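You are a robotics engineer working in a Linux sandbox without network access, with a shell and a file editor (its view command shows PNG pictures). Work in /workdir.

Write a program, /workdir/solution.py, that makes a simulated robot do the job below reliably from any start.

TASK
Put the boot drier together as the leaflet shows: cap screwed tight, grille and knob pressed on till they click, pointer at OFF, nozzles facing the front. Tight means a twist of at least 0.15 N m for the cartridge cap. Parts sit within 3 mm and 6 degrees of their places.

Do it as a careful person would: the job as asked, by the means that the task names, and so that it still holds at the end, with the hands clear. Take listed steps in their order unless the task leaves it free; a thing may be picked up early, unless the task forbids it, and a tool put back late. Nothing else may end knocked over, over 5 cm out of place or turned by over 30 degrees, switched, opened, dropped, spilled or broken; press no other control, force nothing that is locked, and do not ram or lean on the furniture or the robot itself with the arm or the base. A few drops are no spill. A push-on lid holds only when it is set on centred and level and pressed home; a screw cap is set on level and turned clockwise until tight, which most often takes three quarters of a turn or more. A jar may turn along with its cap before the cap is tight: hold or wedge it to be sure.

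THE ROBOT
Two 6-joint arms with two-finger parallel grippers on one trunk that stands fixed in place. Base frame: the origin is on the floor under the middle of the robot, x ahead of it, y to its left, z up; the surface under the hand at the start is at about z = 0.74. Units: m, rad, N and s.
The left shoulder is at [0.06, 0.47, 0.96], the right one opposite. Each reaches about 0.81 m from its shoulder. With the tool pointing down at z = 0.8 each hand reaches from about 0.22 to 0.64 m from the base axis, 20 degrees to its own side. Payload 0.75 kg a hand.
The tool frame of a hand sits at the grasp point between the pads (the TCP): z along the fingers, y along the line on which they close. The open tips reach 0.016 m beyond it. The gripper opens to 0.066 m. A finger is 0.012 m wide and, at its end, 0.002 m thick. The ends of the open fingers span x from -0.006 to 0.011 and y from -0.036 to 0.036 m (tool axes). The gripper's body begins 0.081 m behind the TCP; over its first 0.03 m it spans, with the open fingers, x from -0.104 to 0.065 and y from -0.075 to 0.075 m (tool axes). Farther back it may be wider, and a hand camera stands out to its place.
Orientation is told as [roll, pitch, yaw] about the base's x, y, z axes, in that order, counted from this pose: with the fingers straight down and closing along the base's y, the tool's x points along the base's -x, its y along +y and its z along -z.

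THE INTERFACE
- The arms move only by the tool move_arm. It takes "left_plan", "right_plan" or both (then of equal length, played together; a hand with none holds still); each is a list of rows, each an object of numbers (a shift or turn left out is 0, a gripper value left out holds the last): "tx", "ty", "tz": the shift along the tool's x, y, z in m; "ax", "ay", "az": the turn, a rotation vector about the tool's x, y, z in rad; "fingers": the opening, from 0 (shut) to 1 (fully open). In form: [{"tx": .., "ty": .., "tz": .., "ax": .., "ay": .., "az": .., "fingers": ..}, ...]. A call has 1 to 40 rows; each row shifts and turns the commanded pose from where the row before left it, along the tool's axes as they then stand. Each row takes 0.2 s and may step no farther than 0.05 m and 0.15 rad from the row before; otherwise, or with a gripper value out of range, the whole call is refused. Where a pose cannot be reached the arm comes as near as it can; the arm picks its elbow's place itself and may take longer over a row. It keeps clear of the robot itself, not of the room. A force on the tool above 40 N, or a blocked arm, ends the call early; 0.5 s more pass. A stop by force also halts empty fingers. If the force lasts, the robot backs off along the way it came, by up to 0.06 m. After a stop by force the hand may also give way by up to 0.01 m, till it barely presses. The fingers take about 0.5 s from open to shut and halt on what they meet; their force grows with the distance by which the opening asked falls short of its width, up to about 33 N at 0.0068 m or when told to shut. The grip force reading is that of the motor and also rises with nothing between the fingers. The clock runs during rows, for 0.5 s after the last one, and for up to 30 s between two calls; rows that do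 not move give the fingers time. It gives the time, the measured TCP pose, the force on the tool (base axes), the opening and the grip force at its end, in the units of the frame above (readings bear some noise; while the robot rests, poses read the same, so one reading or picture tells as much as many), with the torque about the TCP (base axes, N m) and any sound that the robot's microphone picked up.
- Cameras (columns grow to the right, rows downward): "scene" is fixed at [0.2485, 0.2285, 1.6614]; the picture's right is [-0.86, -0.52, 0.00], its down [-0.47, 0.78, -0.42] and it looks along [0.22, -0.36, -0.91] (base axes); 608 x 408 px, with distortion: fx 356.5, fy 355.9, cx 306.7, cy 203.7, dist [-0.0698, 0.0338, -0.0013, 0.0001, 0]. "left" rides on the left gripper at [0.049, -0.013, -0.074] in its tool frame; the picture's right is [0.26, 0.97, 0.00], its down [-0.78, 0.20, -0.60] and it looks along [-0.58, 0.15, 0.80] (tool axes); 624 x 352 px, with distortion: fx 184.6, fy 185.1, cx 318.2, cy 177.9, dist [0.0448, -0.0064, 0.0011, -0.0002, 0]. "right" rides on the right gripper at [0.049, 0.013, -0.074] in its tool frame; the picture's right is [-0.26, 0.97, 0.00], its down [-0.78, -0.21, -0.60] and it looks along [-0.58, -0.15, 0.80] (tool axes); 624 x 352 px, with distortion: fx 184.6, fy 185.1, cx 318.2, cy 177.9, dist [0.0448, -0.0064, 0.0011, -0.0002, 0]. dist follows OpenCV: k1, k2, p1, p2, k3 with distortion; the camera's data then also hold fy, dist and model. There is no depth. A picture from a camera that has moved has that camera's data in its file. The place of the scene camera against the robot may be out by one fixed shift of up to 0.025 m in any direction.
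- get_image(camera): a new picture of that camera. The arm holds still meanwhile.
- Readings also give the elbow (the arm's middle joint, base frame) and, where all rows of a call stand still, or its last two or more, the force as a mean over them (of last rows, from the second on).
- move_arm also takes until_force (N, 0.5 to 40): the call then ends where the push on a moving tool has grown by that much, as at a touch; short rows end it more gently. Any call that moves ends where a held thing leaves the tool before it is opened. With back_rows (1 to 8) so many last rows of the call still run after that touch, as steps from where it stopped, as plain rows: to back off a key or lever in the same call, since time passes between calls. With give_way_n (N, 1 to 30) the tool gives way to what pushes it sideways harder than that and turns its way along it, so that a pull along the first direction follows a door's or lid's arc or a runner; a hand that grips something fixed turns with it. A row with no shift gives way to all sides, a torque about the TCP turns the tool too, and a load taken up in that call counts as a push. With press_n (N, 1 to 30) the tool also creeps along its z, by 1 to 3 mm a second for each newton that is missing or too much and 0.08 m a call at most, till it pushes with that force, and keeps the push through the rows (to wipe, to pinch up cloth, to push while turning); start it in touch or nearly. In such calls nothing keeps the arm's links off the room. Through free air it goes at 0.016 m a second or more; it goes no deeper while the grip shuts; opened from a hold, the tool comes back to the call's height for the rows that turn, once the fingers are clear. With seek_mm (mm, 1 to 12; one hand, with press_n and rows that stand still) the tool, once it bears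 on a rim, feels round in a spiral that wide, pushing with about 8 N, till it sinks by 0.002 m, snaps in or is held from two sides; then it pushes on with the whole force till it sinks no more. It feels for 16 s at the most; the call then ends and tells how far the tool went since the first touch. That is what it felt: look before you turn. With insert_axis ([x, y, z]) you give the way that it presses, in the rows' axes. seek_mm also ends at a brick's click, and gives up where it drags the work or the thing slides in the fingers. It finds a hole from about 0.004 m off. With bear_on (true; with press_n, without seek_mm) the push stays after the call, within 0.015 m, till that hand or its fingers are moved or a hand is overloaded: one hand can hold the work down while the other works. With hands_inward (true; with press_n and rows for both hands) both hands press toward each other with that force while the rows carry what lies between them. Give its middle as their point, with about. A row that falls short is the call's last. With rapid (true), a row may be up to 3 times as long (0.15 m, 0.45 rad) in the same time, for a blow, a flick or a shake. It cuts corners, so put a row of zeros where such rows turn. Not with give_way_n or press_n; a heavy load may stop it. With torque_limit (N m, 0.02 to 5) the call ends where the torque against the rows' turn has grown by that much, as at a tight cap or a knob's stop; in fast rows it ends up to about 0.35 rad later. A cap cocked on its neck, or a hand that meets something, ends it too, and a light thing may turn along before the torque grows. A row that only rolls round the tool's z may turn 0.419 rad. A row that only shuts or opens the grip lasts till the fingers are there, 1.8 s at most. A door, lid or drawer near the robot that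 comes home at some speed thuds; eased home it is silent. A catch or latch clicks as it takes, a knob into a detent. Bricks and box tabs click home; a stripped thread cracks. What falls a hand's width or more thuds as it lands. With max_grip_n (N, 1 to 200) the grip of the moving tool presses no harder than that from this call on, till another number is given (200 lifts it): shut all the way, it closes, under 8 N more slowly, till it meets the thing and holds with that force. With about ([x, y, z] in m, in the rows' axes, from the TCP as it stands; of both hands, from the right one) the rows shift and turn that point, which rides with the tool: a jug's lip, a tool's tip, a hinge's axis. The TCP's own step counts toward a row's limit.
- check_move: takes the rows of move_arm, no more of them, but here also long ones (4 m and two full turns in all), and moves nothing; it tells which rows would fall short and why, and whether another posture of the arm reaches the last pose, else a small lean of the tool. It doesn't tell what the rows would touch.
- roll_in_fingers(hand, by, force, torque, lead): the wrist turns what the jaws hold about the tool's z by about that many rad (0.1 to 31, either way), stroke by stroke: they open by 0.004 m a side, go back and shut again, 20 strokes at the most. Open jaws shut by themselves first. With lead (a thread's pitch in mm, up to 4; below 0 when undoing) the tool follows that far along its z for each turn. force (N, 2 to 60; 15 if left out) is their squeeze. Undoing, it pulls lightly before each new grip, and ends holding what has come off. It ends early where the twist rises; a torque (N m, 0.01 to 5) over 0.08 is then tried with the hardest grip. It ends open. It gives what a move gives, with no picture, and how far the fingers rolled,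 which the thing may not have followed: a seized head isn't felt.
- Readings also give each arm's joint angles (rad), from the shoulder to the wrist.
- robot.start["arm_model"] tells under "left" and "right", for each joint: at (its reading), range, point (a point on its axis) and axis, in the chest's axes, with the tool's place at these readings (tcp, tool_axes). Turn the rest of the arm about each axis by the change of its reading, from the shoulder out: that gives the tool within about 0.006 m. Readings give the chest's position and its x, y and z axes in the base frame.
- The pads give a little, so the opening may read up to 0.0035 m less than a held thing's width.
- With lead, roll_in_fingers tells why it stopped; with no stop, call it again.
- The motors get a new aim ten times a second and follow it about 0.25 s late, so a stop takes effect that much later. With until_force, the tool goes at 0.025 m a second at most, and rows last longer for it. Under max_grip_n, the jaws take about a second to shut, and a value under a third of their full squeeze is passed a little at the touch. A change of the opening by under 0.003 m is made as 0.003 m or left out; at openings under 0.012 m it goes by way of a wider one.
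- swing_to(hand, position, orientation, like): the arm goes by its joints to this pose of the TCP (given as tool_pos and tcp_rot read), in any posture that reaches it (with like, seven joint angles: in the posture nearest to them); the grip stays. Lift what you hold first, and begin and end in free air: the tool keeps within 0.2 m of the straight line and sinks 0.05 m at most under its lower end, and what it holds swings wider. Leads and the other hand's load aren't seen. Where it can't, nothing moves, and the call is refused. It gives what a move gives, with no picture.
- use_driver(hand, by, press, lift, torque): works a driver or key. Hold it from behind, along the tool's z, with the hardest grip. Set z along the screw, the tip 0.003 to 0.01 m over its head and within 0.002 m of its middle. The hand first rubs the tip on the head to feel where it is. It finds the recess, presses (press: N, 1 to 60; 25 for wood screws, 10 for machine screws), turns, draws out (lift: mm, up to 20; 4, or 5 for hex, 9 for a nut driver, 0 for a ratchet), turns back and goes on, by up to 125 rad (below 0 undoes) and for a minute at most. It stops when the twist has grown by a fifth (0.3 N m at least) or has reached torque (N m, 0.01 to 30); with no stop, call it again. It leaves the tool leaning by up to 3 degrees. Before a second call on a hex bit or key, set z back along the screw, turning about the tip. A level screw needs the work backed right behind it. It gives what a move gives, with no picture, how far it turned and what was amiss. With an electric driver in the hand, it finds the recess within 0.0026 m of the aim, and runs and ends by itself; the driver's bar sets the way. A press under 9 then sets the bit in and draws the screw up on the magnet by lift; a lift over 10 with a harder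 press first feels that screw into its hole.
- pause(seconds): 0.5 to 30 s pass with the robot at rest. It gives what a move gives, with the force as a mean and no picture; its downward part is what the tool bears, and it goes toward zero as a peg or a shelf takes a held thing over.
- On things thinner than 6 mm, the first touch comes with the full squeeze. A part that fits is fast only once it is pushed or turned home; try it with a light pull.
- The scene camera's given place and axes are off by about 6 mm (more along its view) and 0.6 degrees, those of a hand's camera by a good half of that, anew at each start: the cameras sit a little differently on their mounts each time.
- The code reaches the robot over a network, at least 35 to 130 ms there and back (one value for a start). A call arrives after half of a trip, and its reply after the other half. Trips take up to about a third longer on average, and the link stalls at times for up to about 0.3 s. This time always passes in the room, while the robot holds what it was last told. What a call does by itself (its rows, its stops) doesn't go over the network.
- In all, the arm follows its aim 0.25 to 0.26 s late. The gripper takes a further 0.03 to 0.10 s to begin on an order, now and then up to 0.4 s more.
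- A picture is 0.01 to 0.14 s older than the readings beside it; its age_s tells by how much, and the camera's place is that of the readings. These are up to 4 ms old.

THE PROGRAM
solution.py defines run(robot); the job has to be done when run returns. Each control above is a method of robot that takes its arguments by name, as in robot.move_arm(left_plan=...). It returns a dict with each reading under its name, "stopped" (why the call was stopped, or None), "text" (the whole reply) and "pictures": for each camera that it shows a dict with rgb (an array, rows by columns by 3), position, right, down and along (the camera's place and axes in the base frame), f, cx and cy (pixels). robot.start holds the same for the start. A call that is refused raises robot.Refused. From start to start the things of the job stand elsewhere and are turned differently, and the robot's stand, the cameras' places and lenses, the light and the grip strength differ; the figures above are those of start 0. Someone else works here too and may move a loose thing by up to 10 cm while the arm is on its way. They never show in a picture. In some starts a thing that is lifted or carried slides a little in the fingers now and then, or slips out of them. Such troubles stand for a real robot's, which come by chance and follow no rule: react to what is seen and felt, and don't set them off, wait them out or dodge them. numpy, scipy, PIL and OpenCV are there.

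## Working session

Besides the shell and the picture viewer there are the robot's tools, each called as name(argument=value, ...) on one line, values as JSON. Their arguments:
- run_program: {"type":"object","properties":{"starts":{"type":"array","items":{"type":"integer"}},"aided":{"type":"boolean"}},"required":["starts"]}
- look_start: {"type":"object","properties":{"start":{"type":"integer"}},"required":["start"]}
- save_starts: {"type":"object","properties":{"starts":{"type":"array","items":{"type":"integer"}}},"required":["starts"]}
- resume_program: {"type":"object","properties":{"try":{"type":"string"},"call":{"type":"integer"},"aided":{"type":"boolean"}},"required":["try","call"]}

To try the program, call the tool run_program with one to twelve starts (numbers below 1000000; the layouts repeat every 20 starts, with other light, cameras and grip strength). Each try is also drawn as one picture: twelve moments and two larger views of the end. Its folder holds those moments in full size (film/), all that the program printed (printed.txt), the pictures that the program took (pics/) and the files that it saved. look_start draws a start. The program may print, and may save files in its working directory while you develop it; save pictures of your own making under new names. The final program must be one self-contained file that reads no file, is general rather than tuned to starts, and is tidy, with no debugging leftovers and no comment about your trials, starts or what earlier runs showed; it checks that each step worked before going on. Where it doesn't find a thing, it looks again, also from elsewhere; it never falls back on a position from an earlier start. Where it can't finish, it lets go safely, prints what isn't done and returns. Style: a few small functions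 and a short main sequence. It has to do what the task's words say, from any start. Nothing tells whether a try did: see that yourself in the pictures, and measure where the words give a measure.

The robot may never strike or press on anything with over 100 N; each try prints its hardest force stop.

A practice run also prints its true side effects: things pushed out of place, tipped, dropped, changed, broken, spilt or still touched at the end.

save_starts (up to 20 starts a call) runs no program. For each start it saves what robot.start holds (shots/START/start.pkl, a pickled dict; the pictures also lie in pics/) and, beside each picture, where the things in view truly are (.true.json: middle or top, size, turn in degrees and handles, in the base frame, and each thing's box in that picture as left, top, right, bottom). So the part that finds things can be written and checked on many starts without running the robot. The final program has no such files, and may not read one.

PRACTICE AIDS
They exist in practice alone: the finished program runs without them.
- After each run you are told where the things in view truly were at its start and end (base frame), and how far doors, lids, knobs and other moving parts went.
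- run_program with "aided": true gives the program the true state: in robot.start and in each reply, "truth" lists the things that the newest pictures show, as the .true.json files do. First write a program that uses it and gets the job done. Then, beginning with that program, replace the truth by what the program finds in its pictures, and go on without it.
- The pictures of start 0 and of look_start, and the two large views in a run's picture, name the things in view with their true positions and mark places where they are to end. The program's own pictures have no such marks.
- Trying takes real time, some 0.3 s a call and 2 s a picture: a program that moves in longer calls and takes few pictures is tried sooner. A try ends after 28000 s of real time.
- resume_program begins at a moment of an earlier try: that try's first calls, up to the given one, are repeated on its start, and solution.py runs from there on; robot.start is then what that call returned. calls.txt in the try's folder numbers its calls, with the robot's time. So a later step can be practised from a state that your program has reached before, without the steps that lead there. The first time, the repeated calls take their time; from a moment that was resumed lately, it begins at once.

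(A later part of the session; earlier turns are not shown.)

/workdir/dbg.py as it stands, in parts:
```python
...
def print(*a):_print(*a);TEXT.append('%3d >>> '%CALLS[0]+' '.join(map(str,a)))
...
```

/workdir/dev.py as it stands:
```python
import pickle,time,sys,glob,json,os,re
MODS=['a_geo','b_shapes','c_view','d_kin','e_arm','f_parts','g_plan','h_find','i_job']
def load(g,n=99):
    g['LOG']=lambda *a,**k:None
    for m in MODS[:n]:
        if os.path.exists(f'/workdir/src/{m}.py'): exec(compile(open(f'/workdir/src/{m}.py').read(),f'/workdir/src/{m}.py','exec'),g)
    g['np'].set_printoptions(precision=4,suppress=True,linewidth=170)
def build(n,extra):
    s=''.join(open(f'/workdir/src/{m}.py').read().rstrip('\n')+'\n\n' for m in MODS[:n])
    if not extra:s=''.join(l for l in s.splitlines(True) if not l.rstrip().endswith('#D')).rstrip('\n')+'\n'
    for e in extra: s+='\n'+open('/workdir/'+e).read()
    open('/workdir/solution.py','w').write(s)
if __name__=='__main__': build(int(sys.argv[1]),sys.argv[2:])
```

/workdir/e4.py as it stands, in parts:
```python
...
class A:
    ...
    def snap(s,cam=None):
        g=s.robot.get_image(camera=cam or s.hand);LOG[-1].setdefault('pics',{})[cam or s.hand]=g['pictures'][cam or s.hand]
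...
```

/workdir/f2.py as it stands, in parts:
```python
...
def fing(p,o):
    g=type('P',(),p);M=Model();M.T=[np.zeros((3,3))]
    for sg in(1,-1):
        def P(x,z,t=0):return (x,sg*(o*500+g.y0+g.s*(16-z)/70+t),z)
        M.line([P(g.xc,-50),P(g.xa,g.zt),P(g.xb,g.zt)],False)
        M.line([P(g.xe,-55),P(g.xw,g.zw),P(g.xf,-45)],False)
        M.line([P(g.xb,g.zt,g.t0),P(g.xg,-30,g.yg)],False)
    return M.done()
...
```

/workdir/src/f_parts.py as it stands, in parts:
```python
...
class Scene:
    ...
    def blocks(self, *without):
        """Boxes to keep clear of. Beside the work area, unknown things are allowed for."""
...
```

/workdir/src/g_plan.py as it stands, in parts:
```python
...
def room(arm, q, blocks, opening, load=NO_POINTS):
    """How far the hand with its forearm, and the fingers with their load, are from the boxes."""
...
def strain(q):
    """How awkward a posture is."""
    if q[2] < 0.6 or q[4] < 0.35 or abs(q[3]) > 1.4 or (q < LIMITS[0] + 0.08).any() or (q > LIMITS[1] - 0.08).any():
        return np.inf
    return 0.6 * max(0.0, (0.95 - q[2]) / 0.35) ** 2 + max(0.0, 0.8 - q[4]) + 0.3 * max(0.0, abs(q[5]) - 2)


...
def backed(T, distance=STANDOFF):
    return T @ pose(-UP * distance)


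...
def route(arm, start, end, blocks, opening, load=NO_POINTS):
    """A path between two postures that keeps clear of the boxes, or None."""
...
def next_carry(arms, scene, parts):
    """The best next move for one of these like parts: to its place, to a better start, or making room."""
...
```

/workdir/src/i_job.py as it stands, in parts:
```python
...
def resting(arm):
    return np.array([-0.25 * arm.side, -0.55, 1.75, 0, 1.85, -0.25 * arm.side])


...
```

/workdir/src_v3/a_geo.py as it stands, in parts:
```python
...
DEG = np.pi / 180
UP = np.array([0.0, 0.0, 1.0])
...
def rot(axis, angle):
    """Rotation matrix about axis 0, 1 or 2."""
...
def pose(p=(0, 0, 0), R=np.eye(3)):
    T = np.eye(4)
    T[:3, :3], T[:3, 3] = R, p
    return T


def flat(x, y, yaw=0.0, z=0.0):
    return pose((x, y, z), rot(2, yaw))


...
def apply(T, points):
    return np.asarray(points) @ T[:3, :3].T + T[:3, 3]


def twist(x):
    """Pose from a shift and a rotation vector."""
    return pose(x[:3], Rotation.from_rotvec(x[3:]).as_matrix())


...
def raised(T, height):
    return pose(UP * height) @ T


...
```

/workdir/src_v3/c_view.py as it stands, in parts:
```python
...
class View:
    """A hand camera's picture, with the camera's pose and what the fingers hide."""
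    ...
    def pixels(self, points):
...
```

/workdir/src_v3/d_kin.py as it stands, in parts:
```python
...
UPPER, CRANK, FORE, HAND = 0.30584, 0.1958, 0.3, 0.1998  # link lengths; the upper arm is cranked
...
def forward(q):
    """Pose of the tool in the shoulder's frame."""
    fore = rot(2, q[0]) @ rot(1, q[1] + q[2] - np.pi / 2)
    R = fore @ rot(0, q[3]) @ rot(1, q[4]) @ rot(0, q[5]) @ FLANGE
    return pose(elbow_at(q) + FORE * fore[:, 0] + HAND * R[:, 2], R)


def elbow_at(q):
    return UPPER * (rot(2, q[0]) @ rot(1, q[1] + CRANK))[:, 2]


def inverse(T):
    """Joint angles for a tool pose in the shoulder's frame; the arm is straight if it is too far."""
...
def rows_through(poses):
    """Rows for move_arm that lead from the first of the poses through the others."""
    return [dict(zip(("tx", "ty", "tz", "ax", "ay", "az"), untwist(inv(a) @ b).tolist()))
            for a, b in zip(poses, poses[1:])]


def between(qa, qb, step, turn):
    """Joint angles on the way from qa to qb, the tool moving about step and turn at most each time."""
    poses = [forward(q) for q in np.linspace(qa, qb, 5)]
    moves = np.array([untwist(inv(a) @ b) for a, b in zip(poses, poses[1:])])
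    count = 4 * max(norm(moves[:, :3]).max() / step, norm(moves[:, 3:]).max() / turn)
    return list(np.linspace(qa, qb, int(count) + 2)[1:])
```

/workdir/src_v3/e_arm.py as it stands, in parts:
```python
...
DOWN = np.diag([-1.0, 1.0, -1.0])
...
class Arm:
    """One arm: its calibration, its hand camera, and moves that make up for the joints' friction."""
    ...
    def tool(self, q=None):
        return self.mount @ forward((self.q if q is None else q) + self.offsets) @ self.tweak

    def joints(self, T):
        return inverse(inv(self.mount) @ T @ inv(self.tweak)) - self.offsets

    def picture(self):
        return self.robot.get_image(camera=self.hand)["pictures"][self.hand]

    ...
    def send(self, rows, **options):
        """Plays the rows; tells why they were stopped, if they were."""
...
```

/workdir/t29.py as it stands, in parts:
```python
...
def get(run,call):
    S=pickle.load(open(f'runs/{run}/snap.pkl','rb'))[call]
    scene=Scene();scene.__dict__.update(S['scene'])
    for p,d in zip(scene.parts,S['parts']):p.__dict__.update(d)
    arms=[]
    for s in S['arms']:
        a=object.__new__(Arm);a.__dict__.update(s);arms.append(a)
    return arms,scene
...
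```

View /workdir/v/a.png

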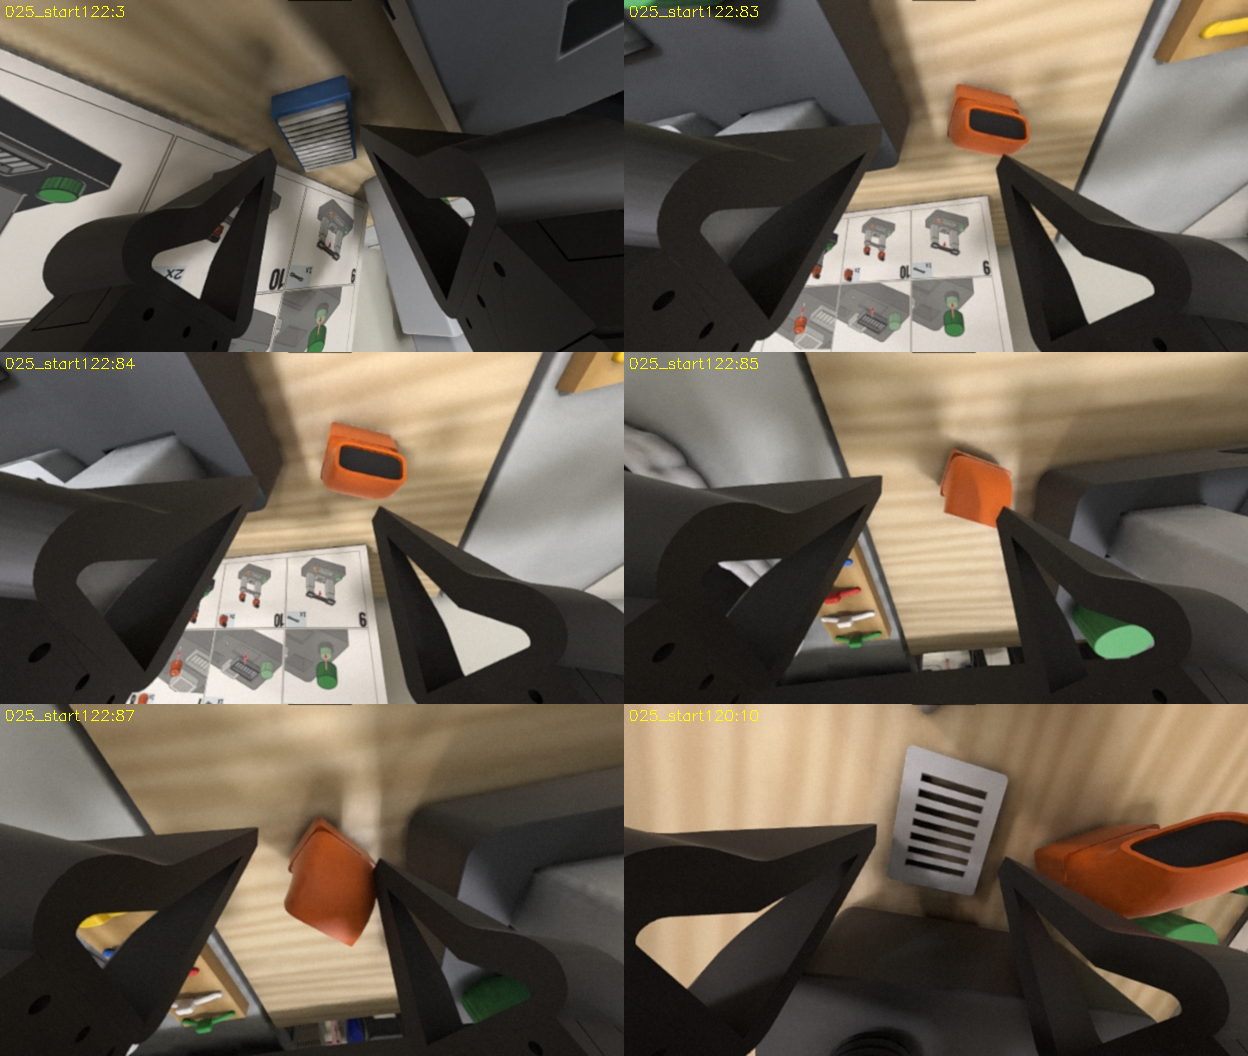

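```bash
cd /workdir && sed -n '351,360p' runs/025_start122/calls.txt | cut -c1-300; cat > t34.py <<'EOF'
from t29 import *
arms,scene=get('025_start122',350);a=arms[0]
c=next_carry(arms,scene,[p for p in scene.parts if not p.fitted])
print(c.grip.desc,a.q.round(2),arms[1].q.round(2))
q=a.joints(backed(c.part.pose@c.grip.pose));B=scene.blocks()
path=route(a,a.q,q,B,c.grip.open);print(np.round(path,2))
prev=a.q
for g in path:
    for x in between(prev,g,0.02,0.12):print(x.round(2),(a.tool(x)[:3,3]*1000).round(),(np.array(room(a,x,B,c.grip.open))*1000).round())
    prev=g;print()
EOF
python3 t34.py; cat x0.py
```

```text
351 688.9 s move_arm
352 689.8 s move_arm
353 693.8 s move_arm
354 693.9 s get_image
355 696.3 s move_arm
356 696.3 s get_image
357 698.0 s move_arm
358 698.9 s move_arm
359 701.5 s move_arm
360 702.8 s move_arm
angle 90 w 50 h 12 aside 0 ahead 0 lean 8 open 66 [-0.17 -0.56  1.75 -0.04  1.85 -0.19] [ 0.83  0.52  1.03 -0.01  1.62  0.85]
[[-0.67  0.49  1.67  0.01  0.88 -0.23]]
[-0.19 -0.52  1.74 -0.03  1.81 -0.19] [-444. -102.  419.] [40. 40.]
[-0.21 -0.48  1.74 -0.03  1.77 -0.19] [-437.  -87.  411.] [40. 40.]
[-0.23 -0.44  1.74 -0.03  1.74 -0.19] [-429.  -72.  403.] [40. 40.]
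[-0.25 -0.39  1.73 -0.03  1.7  -0.2 ] [-420.  -59.  395.] [40. 40.]
[-0.27 -0.35  1.73 -0.03  1.66 -0.2 ] [-412.  -45.  385.] [40. 40.]
[-0.29 -0.31  1.73 -0.02  1.62 -0.2 ] [-402.  -33.  376.] [40. 40.]
[-0.31 -0.27  1.73 -0.02  1.58 -0.2 ] [-393.  -21.  365.] [40. 40.]
[-0.33 -0.23  1.72 -0.02  1.54 -0.2 ] [-383.  -10.  354.] [40. 40.]
[-0.35 -0.18  1.72 -0.02  1.5  -0.21] [-372.    1.  342.] [40. 40.]
[-0.37 -0.14  1.72 -0.02  1.46 -0.21] [-362.   11.  330.] [40. 40.]
[-0.39 -0.1   1.71 -0.01  1.43 -0.21] [-351.   20.  317.] [40. 40.]
[-0.41 -0.06  1.71 -0.01  1.39 -0.21] [-340.   28.  304.] [40. 40.]
[-0.43 -0.02  1.71 -0.01  1.35 -0.21] [-328.   36.  290.] [40. 40.]
[-0.45  0.03  1.71 -0.01  1.31 -0.21] [-317.   42.  276.] [40. 40.]
[-0.47  0.07  1.7  -0.01  1.27 -0.22] [-305.   48.  261.] [40. 40.]
[-0.49  0.11  1.7  -0.01  1.23 -0.22] [-294.   53.  246.] [40. 40.]
[-0.51  0.15  1.7  -0.    1.19 -0.22] [-282.   57.  231.] [40. 40.]
[-0.53  0.19  1.69 -0.    1.15 -0.22] [-271.   61.  215.] [40. 40.]
[-0.55  0.24  1.69  0.    1.11 -0.22] [-260.   63.  199.] [40. 40.]
[-0.57  0.28  1.69  0.    1.08 -0.22] [-249.   65.  182.] [40. 40.]
[-0.59  0.32  1.68  0.    1.04 -0.23] [-238.   65.  165.] [40. 40.]
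[-0.61  0.36  1.68  0.01  1.   -0.23] [-227.   65.  148.] [40. 40.]
[-0.63  0.4   1.68  0.01  0.96 -0.23] [-217.   64.  130.] [40. 40.]
[-0.65  0.45  1.68  0.01  0.92 -0.23] [-207.   62.  113.] [31. 26.]
[-0.67  0.49  1.67  0.01  0.88 -0.23] [-197.   60.   95.] [20. 12.]

def revive(robot,S):
    arms=[]
    for s in S['arms']:
        a=object.__new__(Arm);a.robot=robot;a.part=None;a.held=None;a.width=0;a.clicked=False;a.way=np.zeros(6);a.lead=np.zeros(6);a.aim=None
        a.__dict__.update(s);a.side=1 if a.hand=='left' else -1;a.note(robot.start)
        if a.aim is None:a.aim=a.q
        a.grip=object.__new__(Grip);a.grip.__dict__.update(s.get('gripd') or {})
        arms.append(a)
    scene=Scene();scene.__dict__.update(S['scene'])
    for p,d in zip(scene.parts,S['parts']):p.__dict__.update(d)
    for a in arms:
        if a.part is not None:a.part=scene.parts[a.part]
    return arms,scene
```

```bash
cd /workdir && cat > t35.py <<'EOF'
from dev import *
import numpy as np
np.set_printoptions(precision=0,suppress=True,linewidth=200)
for run in sorted(glob.glob('runs/02[345]_*')):
    if not os.path.exists(run+'/snap.pkl'):continue
    load(globals(),2) if 'Shape' not in globals() else None
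    np.set_printoptions(precision=0,suppress=True,linewidth=200)
    S=pickle.load(open(run+'/snap.pkl','rb'))
    for c,s in S.items():
        for a in s['arms']:
            if (np.abs(a['lead'])>[0.02,0.05,0.05,0.03,0.04,0.03]).any():print(run[5:],c,a['hand'],'lead',a['lead']*1000,'aim-q',(a['aim']-a['q'])*1000,'q',a['q']*100)
EOF
python3 t35.py | head -70
```

```text
023_start80 32 left lead [-40.  13.   2.  20.  -5. -32.] aim-q [-37.  -3.   8.  22.  -1. -29.] q [-21. -58. 175.  -1. 185. -22.]
023_start80 32 right lead [ 25.  12.   1. -13.  -1.  18.] aim-q [ 23.  -4.   8. -15.   2.  15.] q [ 22. -58. 175.   1. 185.  23.]
023_start80 58 right lead [ 25.  12.   1. -13.  -1.  18.] aim-q [ 23.  -4.   8. -15.   2.  15.] q [ 22. -58. 175.   1. 185.  23.]
023_start80 88 right lead [ 25.  12.   1. -13.  -1.  18.] aim-q [ 23.  -4.   8. -15.   2.  15.] q [ 22. -58. 175.   1. 185.  23.]
023_start80 111 right lead [ 25.  12.   1. -13.  -1.  18.] aim-q [ 23.  -4.   8. -15.   2.  15.] q [ 22. -58. 175.   1. 185.  23.]
023_start80 131 right lead [ 25.  12.   1. -13.  -1.  18.] aim-q [ 23.  -4.   8. -15.   2.  15.] q [ 22. -58. 175.   1. 185.  23.]
023_start80 189 right lead [ 25.  12.   1. -13.  -1.  18.] aim-q [ 23.  -4.   8. -15.   2.  15.] q [ 22. -58. 175.   1. 185.  23.]
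023_start80 289 right lead [ 28.  33. -29. -15.  17.  29.] aim-q [ 26.  18. -23. -12.  20.  26.] q [ 22. -58. 175.   1. 185.  22.]
023_start80 310 left lead [-25.   7.  -0.  13.   0. -22.] aim-q [-23.  -8.   6.  11.   3. -25.] q [-22. -57. 173.  -1. 185. -23.]
023_start80 334 left lead [-25.   7.  -0.  13.   0. -22.] aim-q [-23.  -8.   6.  11.   3. -25.] q [-22. -57. 173.  -1. 185. -23.]
023_start80 359 right lead [ 41.  21. -22. -22.  15.  36.] aim-q [ 38.   5. -16. -25.  18.  33.] q [ 21. -58. 175.   2. 185.  23.]
023_start80 382 left lead [-25.  22. -27.  17.  15. -15.] aim-q [-23.   7. -21.  14.  19. -12.] q [-23. -59. 177.  -2. 184. -23.]
023_start82 32 left lead [-37.  15. -11.  23.   8. -28.] aim-q [-35.  -0.  -5.  26.  11. -25.] q [-22. -58. 176.  -2. 184. -23.]
023_start82 288 right lead [ 26.  27. -13. -21.   4.  21.] aim-q [ 23.  11.  -6. -18.   7.  24.] q [ 22. -58. 174.   2. 186.  23.]
023_start82 296 left lead [-34.  21.  -6.  18.   4. -31.] aim-q [-31.   6.   0.  21.   8. -34.] q [-22. -59. 177.  -2. 184. -22.]
023_start82 303 right lead [ 33.  24. -18. -24.  15.  25.] aim-q [ 31.   8. -12. -21.  18.  28.] q [ 21. -59. 177.   4. 184.  21.]
023_start82 324 left lead [-26.  21.  -9.  19.   3. -16.] aim-q [-23.   6.  -2.  21.   6. -13.] q [-22. -58. 176.  -2. 185. -23.]
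023_start82 347 left lead [-26.  21.  -9.  19.   3. -16.] aim-q [-23.   6.  -2.  21.   6. -13.] q [-22. -58. 176.  -2. 185. -23.]
023_start82 370 left lead [-26.  21.  -9.  19.   3. -16.] aim-q [-23.   6.  -2.  21.   6. -13.] q [-22. -58. 176.  -2. 185. -23.]
023_start84 32 left lead [-28.  16. -10.  16.   6. -20.] aim-q [-25.   1.  -3.  18.   9. -17.] q [-23. -58. 175.  -1. 184. -23.]
023_start84 32 right lead [ 24.   6.  -1. -16.  -2.  14.] aim-q [ 22.  -9.   6. -19.   1.  11.] q [ 23. -57. 175.   1. 185.  24.]
023_start84 59 right lead [ 24.   6.  -1. -16.  -2.  14.] aim-q [ 22.  -9.   6. -19.   1.  11.] q [ 23. -57. 175.   1. 185.  24.]
023_start84 88 right lead [ 24.   6.  -1. -16.  -2.  14.] aim-q [ 22.  -9.   6. -19.   1.  11.] q [ 23. -57. 175.   1. 185.  24.]
023_start84 113 right lead [ 24.   6.  -1. -16.  -2.  14.] aim-q [ 22.  -9.   6. -19.   1.  11.] q [ 23. -57. 175.   1. 185.  24.]
023_start84 166 right lead [ 24.   6.  -1. -16.  -2.  14.] aim-q [ 22.  -9.   6. -19.   1.  11.] q [ 23. -57. 175.   1. 185.  24.]
023_start84 189 left lead [ 16.  38. -20.   4.  -5.  45.] aim-q [ 18.  23. -14.   7.  -2.  42.] q [-27. -60. 176.  -0. 186. -27.]
023_start84 229 left lead [ 16.  38. -20.   4.  -5.  45.] aim-q [ 18.  23. -14.   7.  -2.  42.] q [-27. -60. 176.  -0. 186. -27.]
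023_start84 253 right lead [ 28.   3.  16. -16. -11.  25.] aim-q [ 26. -12.  23. -18.  -8.  22.] q [ 22. -57. 173.   2. 185.  22.]
023_start84 281 left lead [-25.  27. -22.  18.  19. -19.] aim-q [-23.  12. -16.  21.  22. -22.] q [-23. -59. 177.  -2. 184. -23.]
023_start84 308 right lead [ 24.  29. -19. -15.  12.  16.] aim-q [ 21.  14. -13. -17.  15.  19.] q [ 23. -59. 176.   1. 185.  23.]
023_start84 332 right lead [ 24.  29. -19. -15.  12.  16.] aim-q [ 21.  14. -13. -17.  15.  19.] q [ 23. -59. 176.   1. 185.  23.]
023_start84 353 left lead [-26.  32. -35.  21.  16. -15.] aim-q [-24.  17. -29.  19.  19. -18.] q [-22. -59. 176.  -2. 186. -23.]
023_start86 32 left lead [-24.  20.  -8.  16.   4. -16.] aim-q [-22.   4.  -2.  18.   7. -13.] q [-23. -58. 176.  -1. 185. -24.]
023_start86 32 right lead [ 22.  18. -10. -10.   1.  15.] aim-q [ 20.   3.  -3. -13.   4.  12.] q [ 23. -58. 176.   0. 185.  24.]
023_start86 58 right lead [ 22.  18. -10. -10.   1.  15.] aim-q [ 20.   3.  -3. -13.   4.  12.] q [ 23. -58. 176.   0. 185.  24.]
023_start86 86 right lead [ 22.  18. -10. -10.   1.  15.] aim-q [ 20.   3.  -3. -13.   4.  12.] q [ 23. -58. 176.   0. 185.  24.]
023_start86 109 right lead [ 22.  18. -10. -10.   1.  15.] aim-q [ 20.   3.  -3. -13.   4.  12.] q [ 23. -58. 176.   0. 185.  24.]
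023_start86 128 right lead [ 22.  18. -10. -10.   1.  15.] aim-q [ 20.   3.  -3. -13.   4.  12.] q [ 23. -58. 176.   0. 185.  24.]
023_start86 180 right lead [ 22.  18. -10. -10.   1.  15.] aim-q [ 20.   3.  -3. -13.   4.  12.] q [ 23. -58. 176.   0. 185.  24.]
023_start86 259 right lead [ 65.  26. -20. -40.  16.  56.] aim-q [ 62.  11. -14. -37.  20.  59.] q [ 18. -58. 177.   4. 184.  19.]
023_start86 287 left lead [-27.  13. -12.  17.   7. -21.] aim-q [-24.  -3.  -5.  20.  11. -24.] q [-22. -56. 175.  -2. 185. -23.]
023_start86 308 right lead [ 34.  26. -24. -19.  14.  25.] aim-q [ 32.  10. -17. -22.  17.  28.] q [ 21. -59. 176.   2. 185.  22.]
023_start86 331 right lead [ 34.  26. -24. -19.  14.  25.] aim-q [ 32.  10. -17. -22.  17.  28.] q [ 21. -59. 176.   2. 185.  22.]
023_start86 355 right lead [ 34.  26. -24. -19.  14.  25.] aim-q [ 32.  10. -17. -22.  17.  28.] q [ 21. -59. 176.   2. 185.  22.]
023_start89 32 left lead [-39.  16. -13.  23.   6. -25.] aim-q [-36.   0.  -6.  26.   9. -22.] q [-21. -58. 175.  -1. 185. -23.]
023_start89 186 left lead [ 23.  20. -11.   2.  -3.  35.] aim-q [26.  5. -5.  4.  0. 38.] q [-27. -58. 177.  -0. 185. -26.]
023_start89 223 left lead [ 23.  20. -11.   2.  -3.  35.] aim-q [26.  5. -5.  4.  0. 38.] q [-27. -58. 177.  -0. 185. -26.]
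023_start89 250 left lead [ 23.  20. -11.   2.  -3.  35.] aim-q [26.  5. -5.  4.  0. 38.] q [-27. -58. 177.  -0. 185. -26.]
023_start89 274 right lead [ 36.  17.  -8. -23.  -1.  32.] aim-q [ 34.   1.  -1. -20.   2.  35.] q [ 21. -58. 176.   2. 185.  22.]
023_start89 301 right lead [ 36.  17.  -8. -23.  -1.  32.] aim-q [ 34.   1.  -1. -20.   2.  35.] q [ 21. -58. 176.   2. 185.  22.]
023_start89 325 right lead [ 36.  17.  -8. -23.  -1.  32.] aim-q [ 34.   1.  -1. -20.   2.  35.] q [ 21. -58. 176.   2. 185.  22.]
023_start93 32 left lead [-45.  15.  -9.  22.   4. -36.] aim-q [-42.  -0.  -3.  25.   7. -33.] q [-21. -58. 176.  -2. 185. -22.]
023_start93 208 left lead [ -9.  53. -33.  14.   0.  27.] aim-q [ -7.  37. -27.  11.   4.  24.] q [-24. -61. 178.  -2. 185. -27.]
023_start93 246 left lead [ -9.  53. -33.  14.   0.  27.] aim-q [ -7.  37. -27.  11.   4.  24.] q [-24. -61. 178.  -2. 185. -27.]
023_start93 274 left lead [ -9.  53. -33.  14.   0.  27.] aim-q [ -7.  37. -27.  11.   4.  24.] q [-24. -61. 178.  -2. 185. -27.]
023_start93 307 right lead [ 54.  20. -19. -26.   9.  40.] aim-q [ 52.   4. -13. -24.  12.  37.] q [ 20. -57. 173.   3. 186.  20.]
023_start93 335 left lead [-28.  38. -10.  20.  10. -18.] aim-q [-26.  23.  -4.  23.  13. -21.] q [-22. -58. 175.  -3. 185. -22.]
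023_start93 362 left lead [-28.  38. -10.  20.  10. -18.] aim-q [-26.  23.  -4.  23.  13. -21.] q [-22. -58. 175.  -3. 185. -22.]
023_start94 32 left lead [-38.  19. -12.  23.   3. -29.] aim-q [-35.   4.  -6.  26.   6. -26.] q [-22. -58. 176.  -1. 185. -23.]
023_start94 187 left lead [ 18.  39. -15.   4. -13.  49.] aim-q [ 21.  24.  -8.   6. -10.  46.] q [-27. -60. 177.  -0. 186. -28.]
023_start94 222 left lead [ 18.  39. -15.   4. -13.  49.] aim-q [ 21.  24.  -8.   6. -10.  46.] q [-27. -60. 177.  -0. 186. -28.]
023_start94 246 left lead [ 18.  39. -15.   4. -13.  49.] aim-q [ 21.  24.  -8.   6. -10.  46.] q [-27. -60. 177.  -0. 186. -28.]
023_start94 270 right lead [ 29.  15.  -7. -20.   1.  24.] aim-q [ 26.  -0.  -1. -18.   4.  27.] q [ 22. -57. 175.   2. 185.  23.]
023_start94 276 left lead [-30.  16.  -8.  20.  12. -23.] aim-q [-27.   0.  -2.  23.  15. -20.] q [-22. -58. 175.  -2. 185. -23.]
023_start94 302 left lead [-22.  21. -17.  15.  14. -14.] aim-q [-19.   6. -11.  18.  17. -11.] q [-23. -59. 177.  -2. 184. -24.]
023_start94 328 left lead [-22.  21. -17.  15.  14. -14.] aim-q [-19.   6. -11.  18.  17. -11.] q [-23. -59. 177.  -2. 184. -24.]
023_start94 349 right lead [ 26.  17. -10. -13.   5.  15.] aim-q [ 24.   2.  -4. -15.   9.  12.] q [ 23. -58. 175.   1. 185.  24.]
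023_start94 373 right lead [ 26.  17. -10. -13.   5.  15.] aim-q [ 24.   2.  -4. -15.   9.  12.] q [ 23. -58. 175.   1. 185.  24.]
023_start94 388 left lead [-33.  24. -15.  27.   4. -20.] aim-q [-31.   9.  -9.  24.   8. -17.] q [-21. -58. 175.  -3. 185. -22.]
023_start94 390 left lead [-33.  24. -15.  27.   4. -20.] aim-q [-31.   9.  -9.  24.   8. -17.] q [-21. -58. 175.  -3. 185. -22.]Traceback (most recent call last):
  File "/workdir/t35.py", line 11, in <module>
    if (np.abs(a['lead'])>[0.02,0.05,0.05,0.03,0.04,0.03]).any():print(run[5:],c,a['hand'],'lead',a['lead']*1000,'aim-q',(a['aim']-a['q'])*1000,'q',a['q']*100)
                                                                 ~~~~~^^^^^^^^^^^^^^^^^^^^^^^^^^^^^^^^^^^^^^^^^^^^^^^^^^^^^^^^^^^^^^^^^^^^^^^^^^^^^^^^^^^^^^^^^
BrokenPipeError: [Errno 32] Broken pipe
```

```bash
cd /workdir && cat > x3.py <<'EOF'
def run(robot):
    import pickle
    L,R=arms=[Arm(robot,h) for h in('left','right')];out=[];moves=[]
    def go(a,q):
        a.lead=np.zeros(6);a.way=np.zeros(6)
        aims=[a.aim]+between(a.aim,q,0.035,0.12);before=a.q
        s=a.send(rows_through([forward(x) for x in aims+aims[-1:]]));a.aim=q
        moves.append((a.hand,q,a.q,before,s))
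    rng=np.random.default_rng(1)
    for a in arms:go(a,resting(a))
    for a in arms:
        for k in range(36):
            while True:
                T=flat(0.4,0,-90*DEG)@flat(rng.uniform(-0.3,0.1)*a.side,rng.uniform(-0.17,0.12),rng.uniform(-3,3),rng.uniform(0.22,0.3))@pose(R=rot(1,rng.uniform(-.4,.4))@DOWN)
                q=a.joints(T)
                if strain(q)<1:break
            go(a,q)
            if k%4==3:go(a,resting(a))
    pickle.dump(moves,open('moves.pkl','wb'))
    Tr=pose((0.36,-0.03,0.27),np.array([[0,0,1.],[1,0,0],[0,1,0]]).T)
    print(R.joints(Tr))
    go(R,R.joints(pose((0.36,-0.2,0.3),DOWN)));go(R,R.joints(raised(pose((0,-0.06,0))@Tr,0)));go(R,R.joints(Tr))
    go(L,L.joints(pose((0.36,0.2,0.31),DOWN)))
    q=L.joints(pose((0.36,0.06,0.31),DOWN))
    for roll in np.arange(-165,166,30)*DEG:
        q=q.copy();q[5]=roll;go(L,q)
        pic=R.picture();out.append((pic,L.tool(),R.tool()@R.eye,L.opening,L.q))
    pickle.dump(out,open('fing.pkl','wb'))
EOF
python3 dev.py 9 dbg.py x3.py
```

```text
(no output)
```

run_program(starts=[125])

```text
start 125: the program ran to its end; ended at 410 s after 120 calls; force stops 0; side effects: none; picture: runs/026_start125/film.png
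truly, at the start (base frame, m): boot drier base middle [0.412, -0.001, 0.775], turned -87.0 degrees; pleated air filter middle [0.295, 0.224, 0.75], turned -82.0 degrees; scent cartridge middle [0.228, 0.195, 0.765], turned 17.0 degrees; drip catcher middle [0.364, -0.233, 0.749], turned -90.0 degrees; air duct middle [0.557, -0.121, 0.819], turned -175.0 degrees; shoe nozzle middle [0.45, 0.216, 0.774], turned -85.0 degrees; air duct middle [0.547, 0.106, 0.819], turned 97.0 degrees; shoe nozzle middle [0.443, -0.196, 0.774], turned -67.0 degrees; duct brace middle [0.277, 0.041, 0.747], turned -94.0 degrees; filter grille middle [0.375, 0.231, 0.747], turned -83.0 degrees; cartridge cap middle [0.465, 0.29, 0.753], turned -81.0 degrees; timer knob middle [0.292, -0.21, 0.75], turned -157.0 degrees; green lace strap middle [0.295, 0.387, 0.757], turned -90.0 degrees; white lace strap middle [0.335, 0.387, 0.757], turned -90.0 degrees; red lace strap middle [0.375, 0.387, 0.757], turned -90.0 degrees; blue lace strap middle [0.415, 0.387, 0.757], turned -90.0 degrees
truly, at the end (base frame, m): boot drier base middle [0.412, -0.001, 0.775], turned -87.0 degrees; pleated air filter middle [0.295, 0.224, 0.75], turned -82.0 degrees; scent cartridge middle [0.228, 0.195, 0.765], turned 17.0 degrees; drip catcher middle [0.364, -0.233, 0.749], turned -90.0 degrees; air duct middle [0.557, -0.121, 0.819], turned -175.0 degrees; shoe nozzle middle [0.45, 0.216, 0.774], turned -85.0 degrees; air duct middle [0.547, 0.106, 0.819], turned 97.0 degrees; shoe nozzle middle [0.443, -0.196, 0.774], turned -67.0 degrees; duct brace middle [0.277, 0.041, 0.747], turned -94.0 degrees; filter grille middle [0.375, 0.231, 0.747], turned -83.0 degrees; cartridge cap middle [0.465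, 0.29, 0.753], turned -81.0 degrees; timer knob middle [0.292, -0.21, 0.75], turned -157.0 degrees; leaflet middle [0.687, -0.008, 0.88], turned -89.0 degrees; suede brush middle [0.368, -0.365, 0.749], turned -90.0 degrees; red polish tin middle [0.285, -0.365, 0.748], turned -90.0 degrees; red lace strap middle [0.375, 0.387, 0.757], turned -90.0 degrees
truly, parts that move: tongue of the washed left trainer turns from 0 (shut) to 50 (open) degrees: -0 at the start, -0 to -0 on the way, -0 at the end; brown box left front ear turns from 90 (shut) to 0 (open) degrees: -0 at the start, -0 to -0 on the way, -0 at the end; brown box inner wall turns from 90 (shut) to 0 (open) degrees: 0 at the start, 0 to 0 on the way, 0 at the end; brown box left back ear turns from 90 (shut) to 0 (open) degrees: 0 at the start, 0 to 0 on the way, 0 at the end
[0.7 0.4 1.9 2.1 1.1 0.7]
```

```bash
cd /workdir && cat > t36.py <<'EOF'
from dev import *
load(globals(),9)
F=pickle.load(open('runs/026_start125/fing.pkl','rb'))
out=[]
for pic,T,C,op,q in F:
    v=View(pic,C);c=v.pixels(apply(T,[0,0,-0.045]))
    x0=int(np.clip(c[0]-130,0,624-260));im=np.asarray(pic['rgb'])[:220,x0:x0+260]
    im=(255*(im/255.)**0.55).astype(np.uint8)
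    out.append(cv2.resize(im,None,fx=1.5,fy=1.5,interpolation=cv2.INTER_CUBIC))
cv2.imwrite('v/a.png',np.vstack([np.hstack(out[i:i+4]) for i in range(0,12,4)])[...,::-1])
EOF
python3 t36.py
```

```text
(no output)
```

View /workdir/v/a.png

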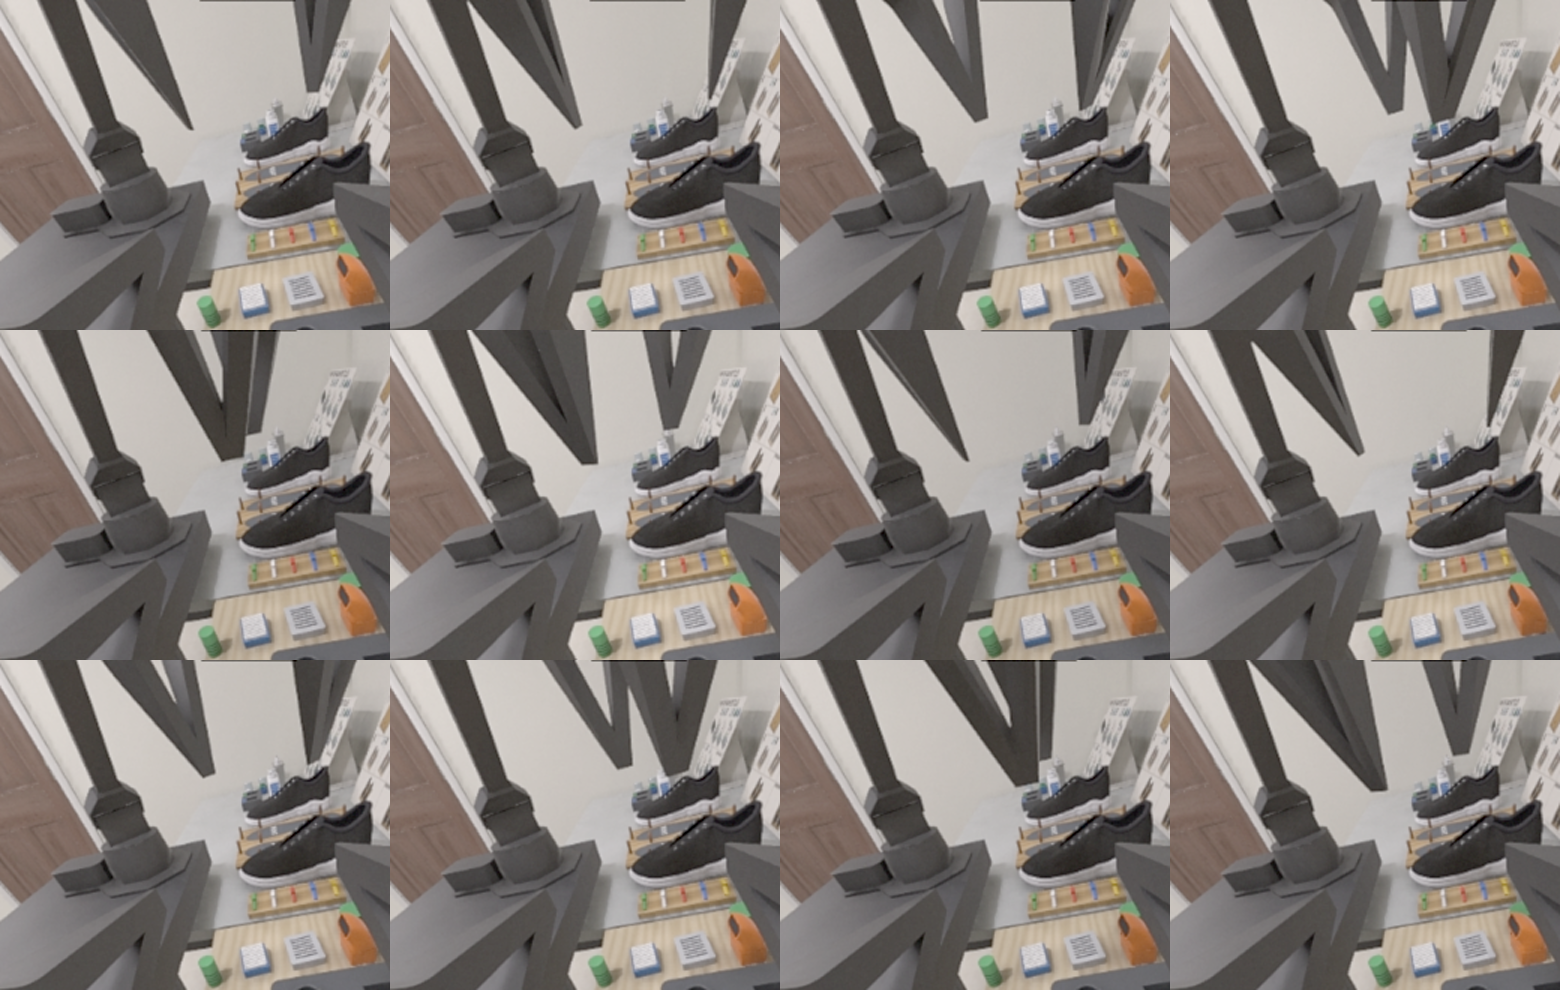

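```bash
cd /workdir && cp runs/026_start125/moves.pkl moves0.pkl && sed -i 's/pose((0.36,0.06,0.31),DOWN)/pose((0.37,0.095,0.245),DOWN)/; s/range(36)/range(20)/' x3.py && python3 dev.py 9 dbg.py x3.py && cat > t37.py <<'EOF'
from dev import *
load(globals(),9)
M=pickle.load(open(sys.argv[1],'rb'))
for hand in('left','right'):
    D=[m for m in M if m[0]==hand and not m[4]]
    A=np.array([m[1] for m in D]);Q=np.array([m[2] for m in D]);W=np.sign(Q-np.array([m[3] for m in D]));ok=np.abs(Q-np.array([m[3] for m in D]))>0.05
    def tq(q):
        # lever arms about joints 1, 2, 3, 4
        T=forward(q);e=elbow_at(q);w=T[:3,3]-HAND*T[:3,2];r=np.array([np.cos(q[0]),np.sin(q[0]),0]);h=T[:3,2]
        fore=(w-e)/FORE;ax4=(rot(2,q[0])@rot(1,q[1]+q[2]-np.pi/2)@rot(0,q[3]))[:,1]
        return e@r,(w-e)@r,h@r,np.cross(h,-UP)@fore,np.cross(h,-UP)@ax4
    L=np.array([tq(q) for q in Q])
    def model(x):
        E=twist(x[:6]);C=np.array([inverse(E@forward(a)) for a in A])
        sag=np.c_[0*L[:,0],x[12]*L[:,0]+x[13]*L[:,1]+x[14]*L[:,2],x[15]*L[:,1]+x[16]*L[:,2],x[17]*L[:,3],x[18]*L[:,4],0*L[:,0]]
        return C-Q-W*x[6:12]/2+sag,C,sag
    r=least_squares(lambda x:(model(x)[0]*ok).ravel(),np.zeros(19))
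    x=r.x;print(hand,len(D),'E',x[:6]*1000,'\n play',x[6:12]*1000,'\n sag',x[12:]*1000,'\n res',np.sqrt((model(x)[0]**2*ok).sum(0)/ok.sum(0))*1000)
    print(' sag range',model(x)[2].min(0)*1000,model(x)[2].max(0)*1000)
EOF
python3 t37.py moves0.pkl
```

```text
left 46 E [  1.8688  -1.2144  -0.7604 -15.0836 -15.5773  -2.6595] 
 play [ 4.6773 36.8479 16.222   3.7864  5.6905  6.7706] 
 sag [74.8225 29.6229 -7.1977 28.2271  7.3981  3.5234  5.1847] 
 res [3.3999 3.687  4.6611 2.2393 3.1822 3.8008]
 sag range [-0.     -0.3918  5.8618 -1.246  -1.8124 -0.    ] [-0.     27.9886 10.9688  1.3108  1.7509 -0.    ]
right 46 E [ -0.1084   1.5622  -1.7579  20.1949 -10.3167  -1.6968] 
 play [ 5.3258 39.4438 12.1812  2.5122  9.4756  8.2186] 
 sag [81.3071 34.9056 -3.8759  5.2419 13.4696  9.1566 -2.6153] 
 res [3.1757 3.6197 5.0469 2.3446 3.9774 3.7843]
 sag range [-0.      0.8125 -2.0786 -2.987  -0.8636 -0.    ] [-0.     30.8177  6.0413  3.0929  0.7076 -0.    ]
```

run_program(starts=[122])

```text
start 122: the program ran to its end; ended at 261 s after 82 calls; force stops 0; side effects: none; picture: runs/027_start122/film.png
truly, at the start (base frame, m): boot drier base middle [0.362, -0.018, 0.775], turned -90.0 degrees; pleated air filter middle [0.501, 0.029, 0.75], turned -121.0 degrees; scent cartridge middle [0.489, 0.247, 0.765], turned 166.0 degrees; drip catcher middle [0.318, -0.225, 0.749], turned -92.0 degrees; air duct middle [0.509, 0.148, 0.819], turned -87.0 degrees; shoe nozzle middle [0.428, 0.176, 0.774], turned -116.0 degrees; air duct middle [0.478, -0.326, 0.819], turned 53.0 degrees; shoe nozzle middle [0.394, -0.248, 0.774], turned -75.0 degrees; duct brace middle [0.235, 0.035, 0.747], turned -93.0 degrees; filter grille middle [0.325, 0.205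, 0.747], turned -99.0 degrees; cartridge cap middle [0.4, 0.243, 0.753], turned -90.0 degrees; timer knob middle [0.203, -0.23, 0.75], turned 74.0 degrees; spare laces middle [0.395, -0.415, 0.748], turned -90.0 degrees; suede brush middle [0.318, -0.415, 0.749], turned -90.0 degrees; suede eraser middle [0.472, -0.415, 0.748], turned -90.0 degrees; red polish tin middle [0.235, -0.415, 0.748], turned -90.0 degrees
truly, at the end (base frame, m): boot drier base middle [0.362, -0.018, 0.775], turned -90.0 degrees; pleated air filter middle [0.501, 0.029, 0.75], turned -121.0 degrees; scent cartridge middle [0.489, 0.247, 0.765], turned 166.0 degrees; drip catcher middle [0.318, -0.225, 0.749], turned -92.0 degrees; air duct middle [0.509, 0.148, 0.819], turned -87.0 degrees; shoe nozzle middle [0.428, 0.176, 0.774], turned -116.0 degrees; air duct middle [0.478, -0.326, 0.819], turned 53.0 degrees; shoe nozzle middle [0.394, -0.248, 0.774], turned -75.0 degrees; duct brace middle [0.235, 0.035, 0.747], turned -93.0 degrees; filter grille middle [0.325, 0.205, 0.747], turned -99.0 degrees; cartridge cap middle [0.4, 0.243, 0.753], turned -90.0 degrees; timer knob middle [0.203, -0.23, 0.75], turned 74.0 degrees; leaflet middle [0.634, -0.035, 0.88], turned -90.0 degrees; blue lace strap middle [0.365, 0.337, 0.757], turned -90.0 degrees; yellow lace strap middle [0.405, 0.337, 0.757], turned -90.0 degrees; red lace strap middle [0.325, 0.337, 0.757], turned -90.0 degrees
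truly, parts that move: tongue of the washed left trainer turns from 0 (shut) to 50 (open) degrees: -0 at the start, -0 to -0 on the way, -0 at the end; brown box left front ear turns from 90 (shut) to 0 (open) degrees: -0 at the start, -0 to -0 on the way, -0 at the end
[0.7 0.4 2.  2.1 1.1 0.7]
```

```bash
cd /workdir && cp runs/027_start122/moves.pkl moves1.pkl && python3 t37.py moves1.pkl && sed -i 's/026_start125/027_start122/' t36.py && python3 t36.py
```

```text
left 26 E [  0.3761  -0.8744  -0.0917 -17.5335 -15.0065  -1.3887] 
 play [ 6.463  39.8931 14.6882  4.8396 11.4602  8.3445] 
 sag [ 74.7915  41.1745  -8.1552  14.1094  13.3585   5.6423 -12.9159] 
 res [2.4026 4.5491 5.946  1.9628 3.6707 2.6802]
 sag range [-0.      2.7777 -0.4438 -1.9918 -4.3271 -0.    ] [-0.     30.6042  8.7158  2.0951  4.5095 -0.    ]
right 26 E [  1.2099   1.3441   0.2876   6.8577 -13.672    0.522 ] 
 play [ 6.055  36.0734 15.4978  3.7191  5.8598  4.3081] 
 sag [69.8968 25.3879 -2.8232 20.6396 16.9316  5.9015 -3.0204] 
 res [3.5722 4.1403 6.0514 2.9016 3.8274 4.3511]
 sag range [-0.     -0.5719 -0.0787 -1.4591 -0.7381 -0.    ] [-0.     24.8017 10.5322  1.9292  1.1071 -0.    ]
```

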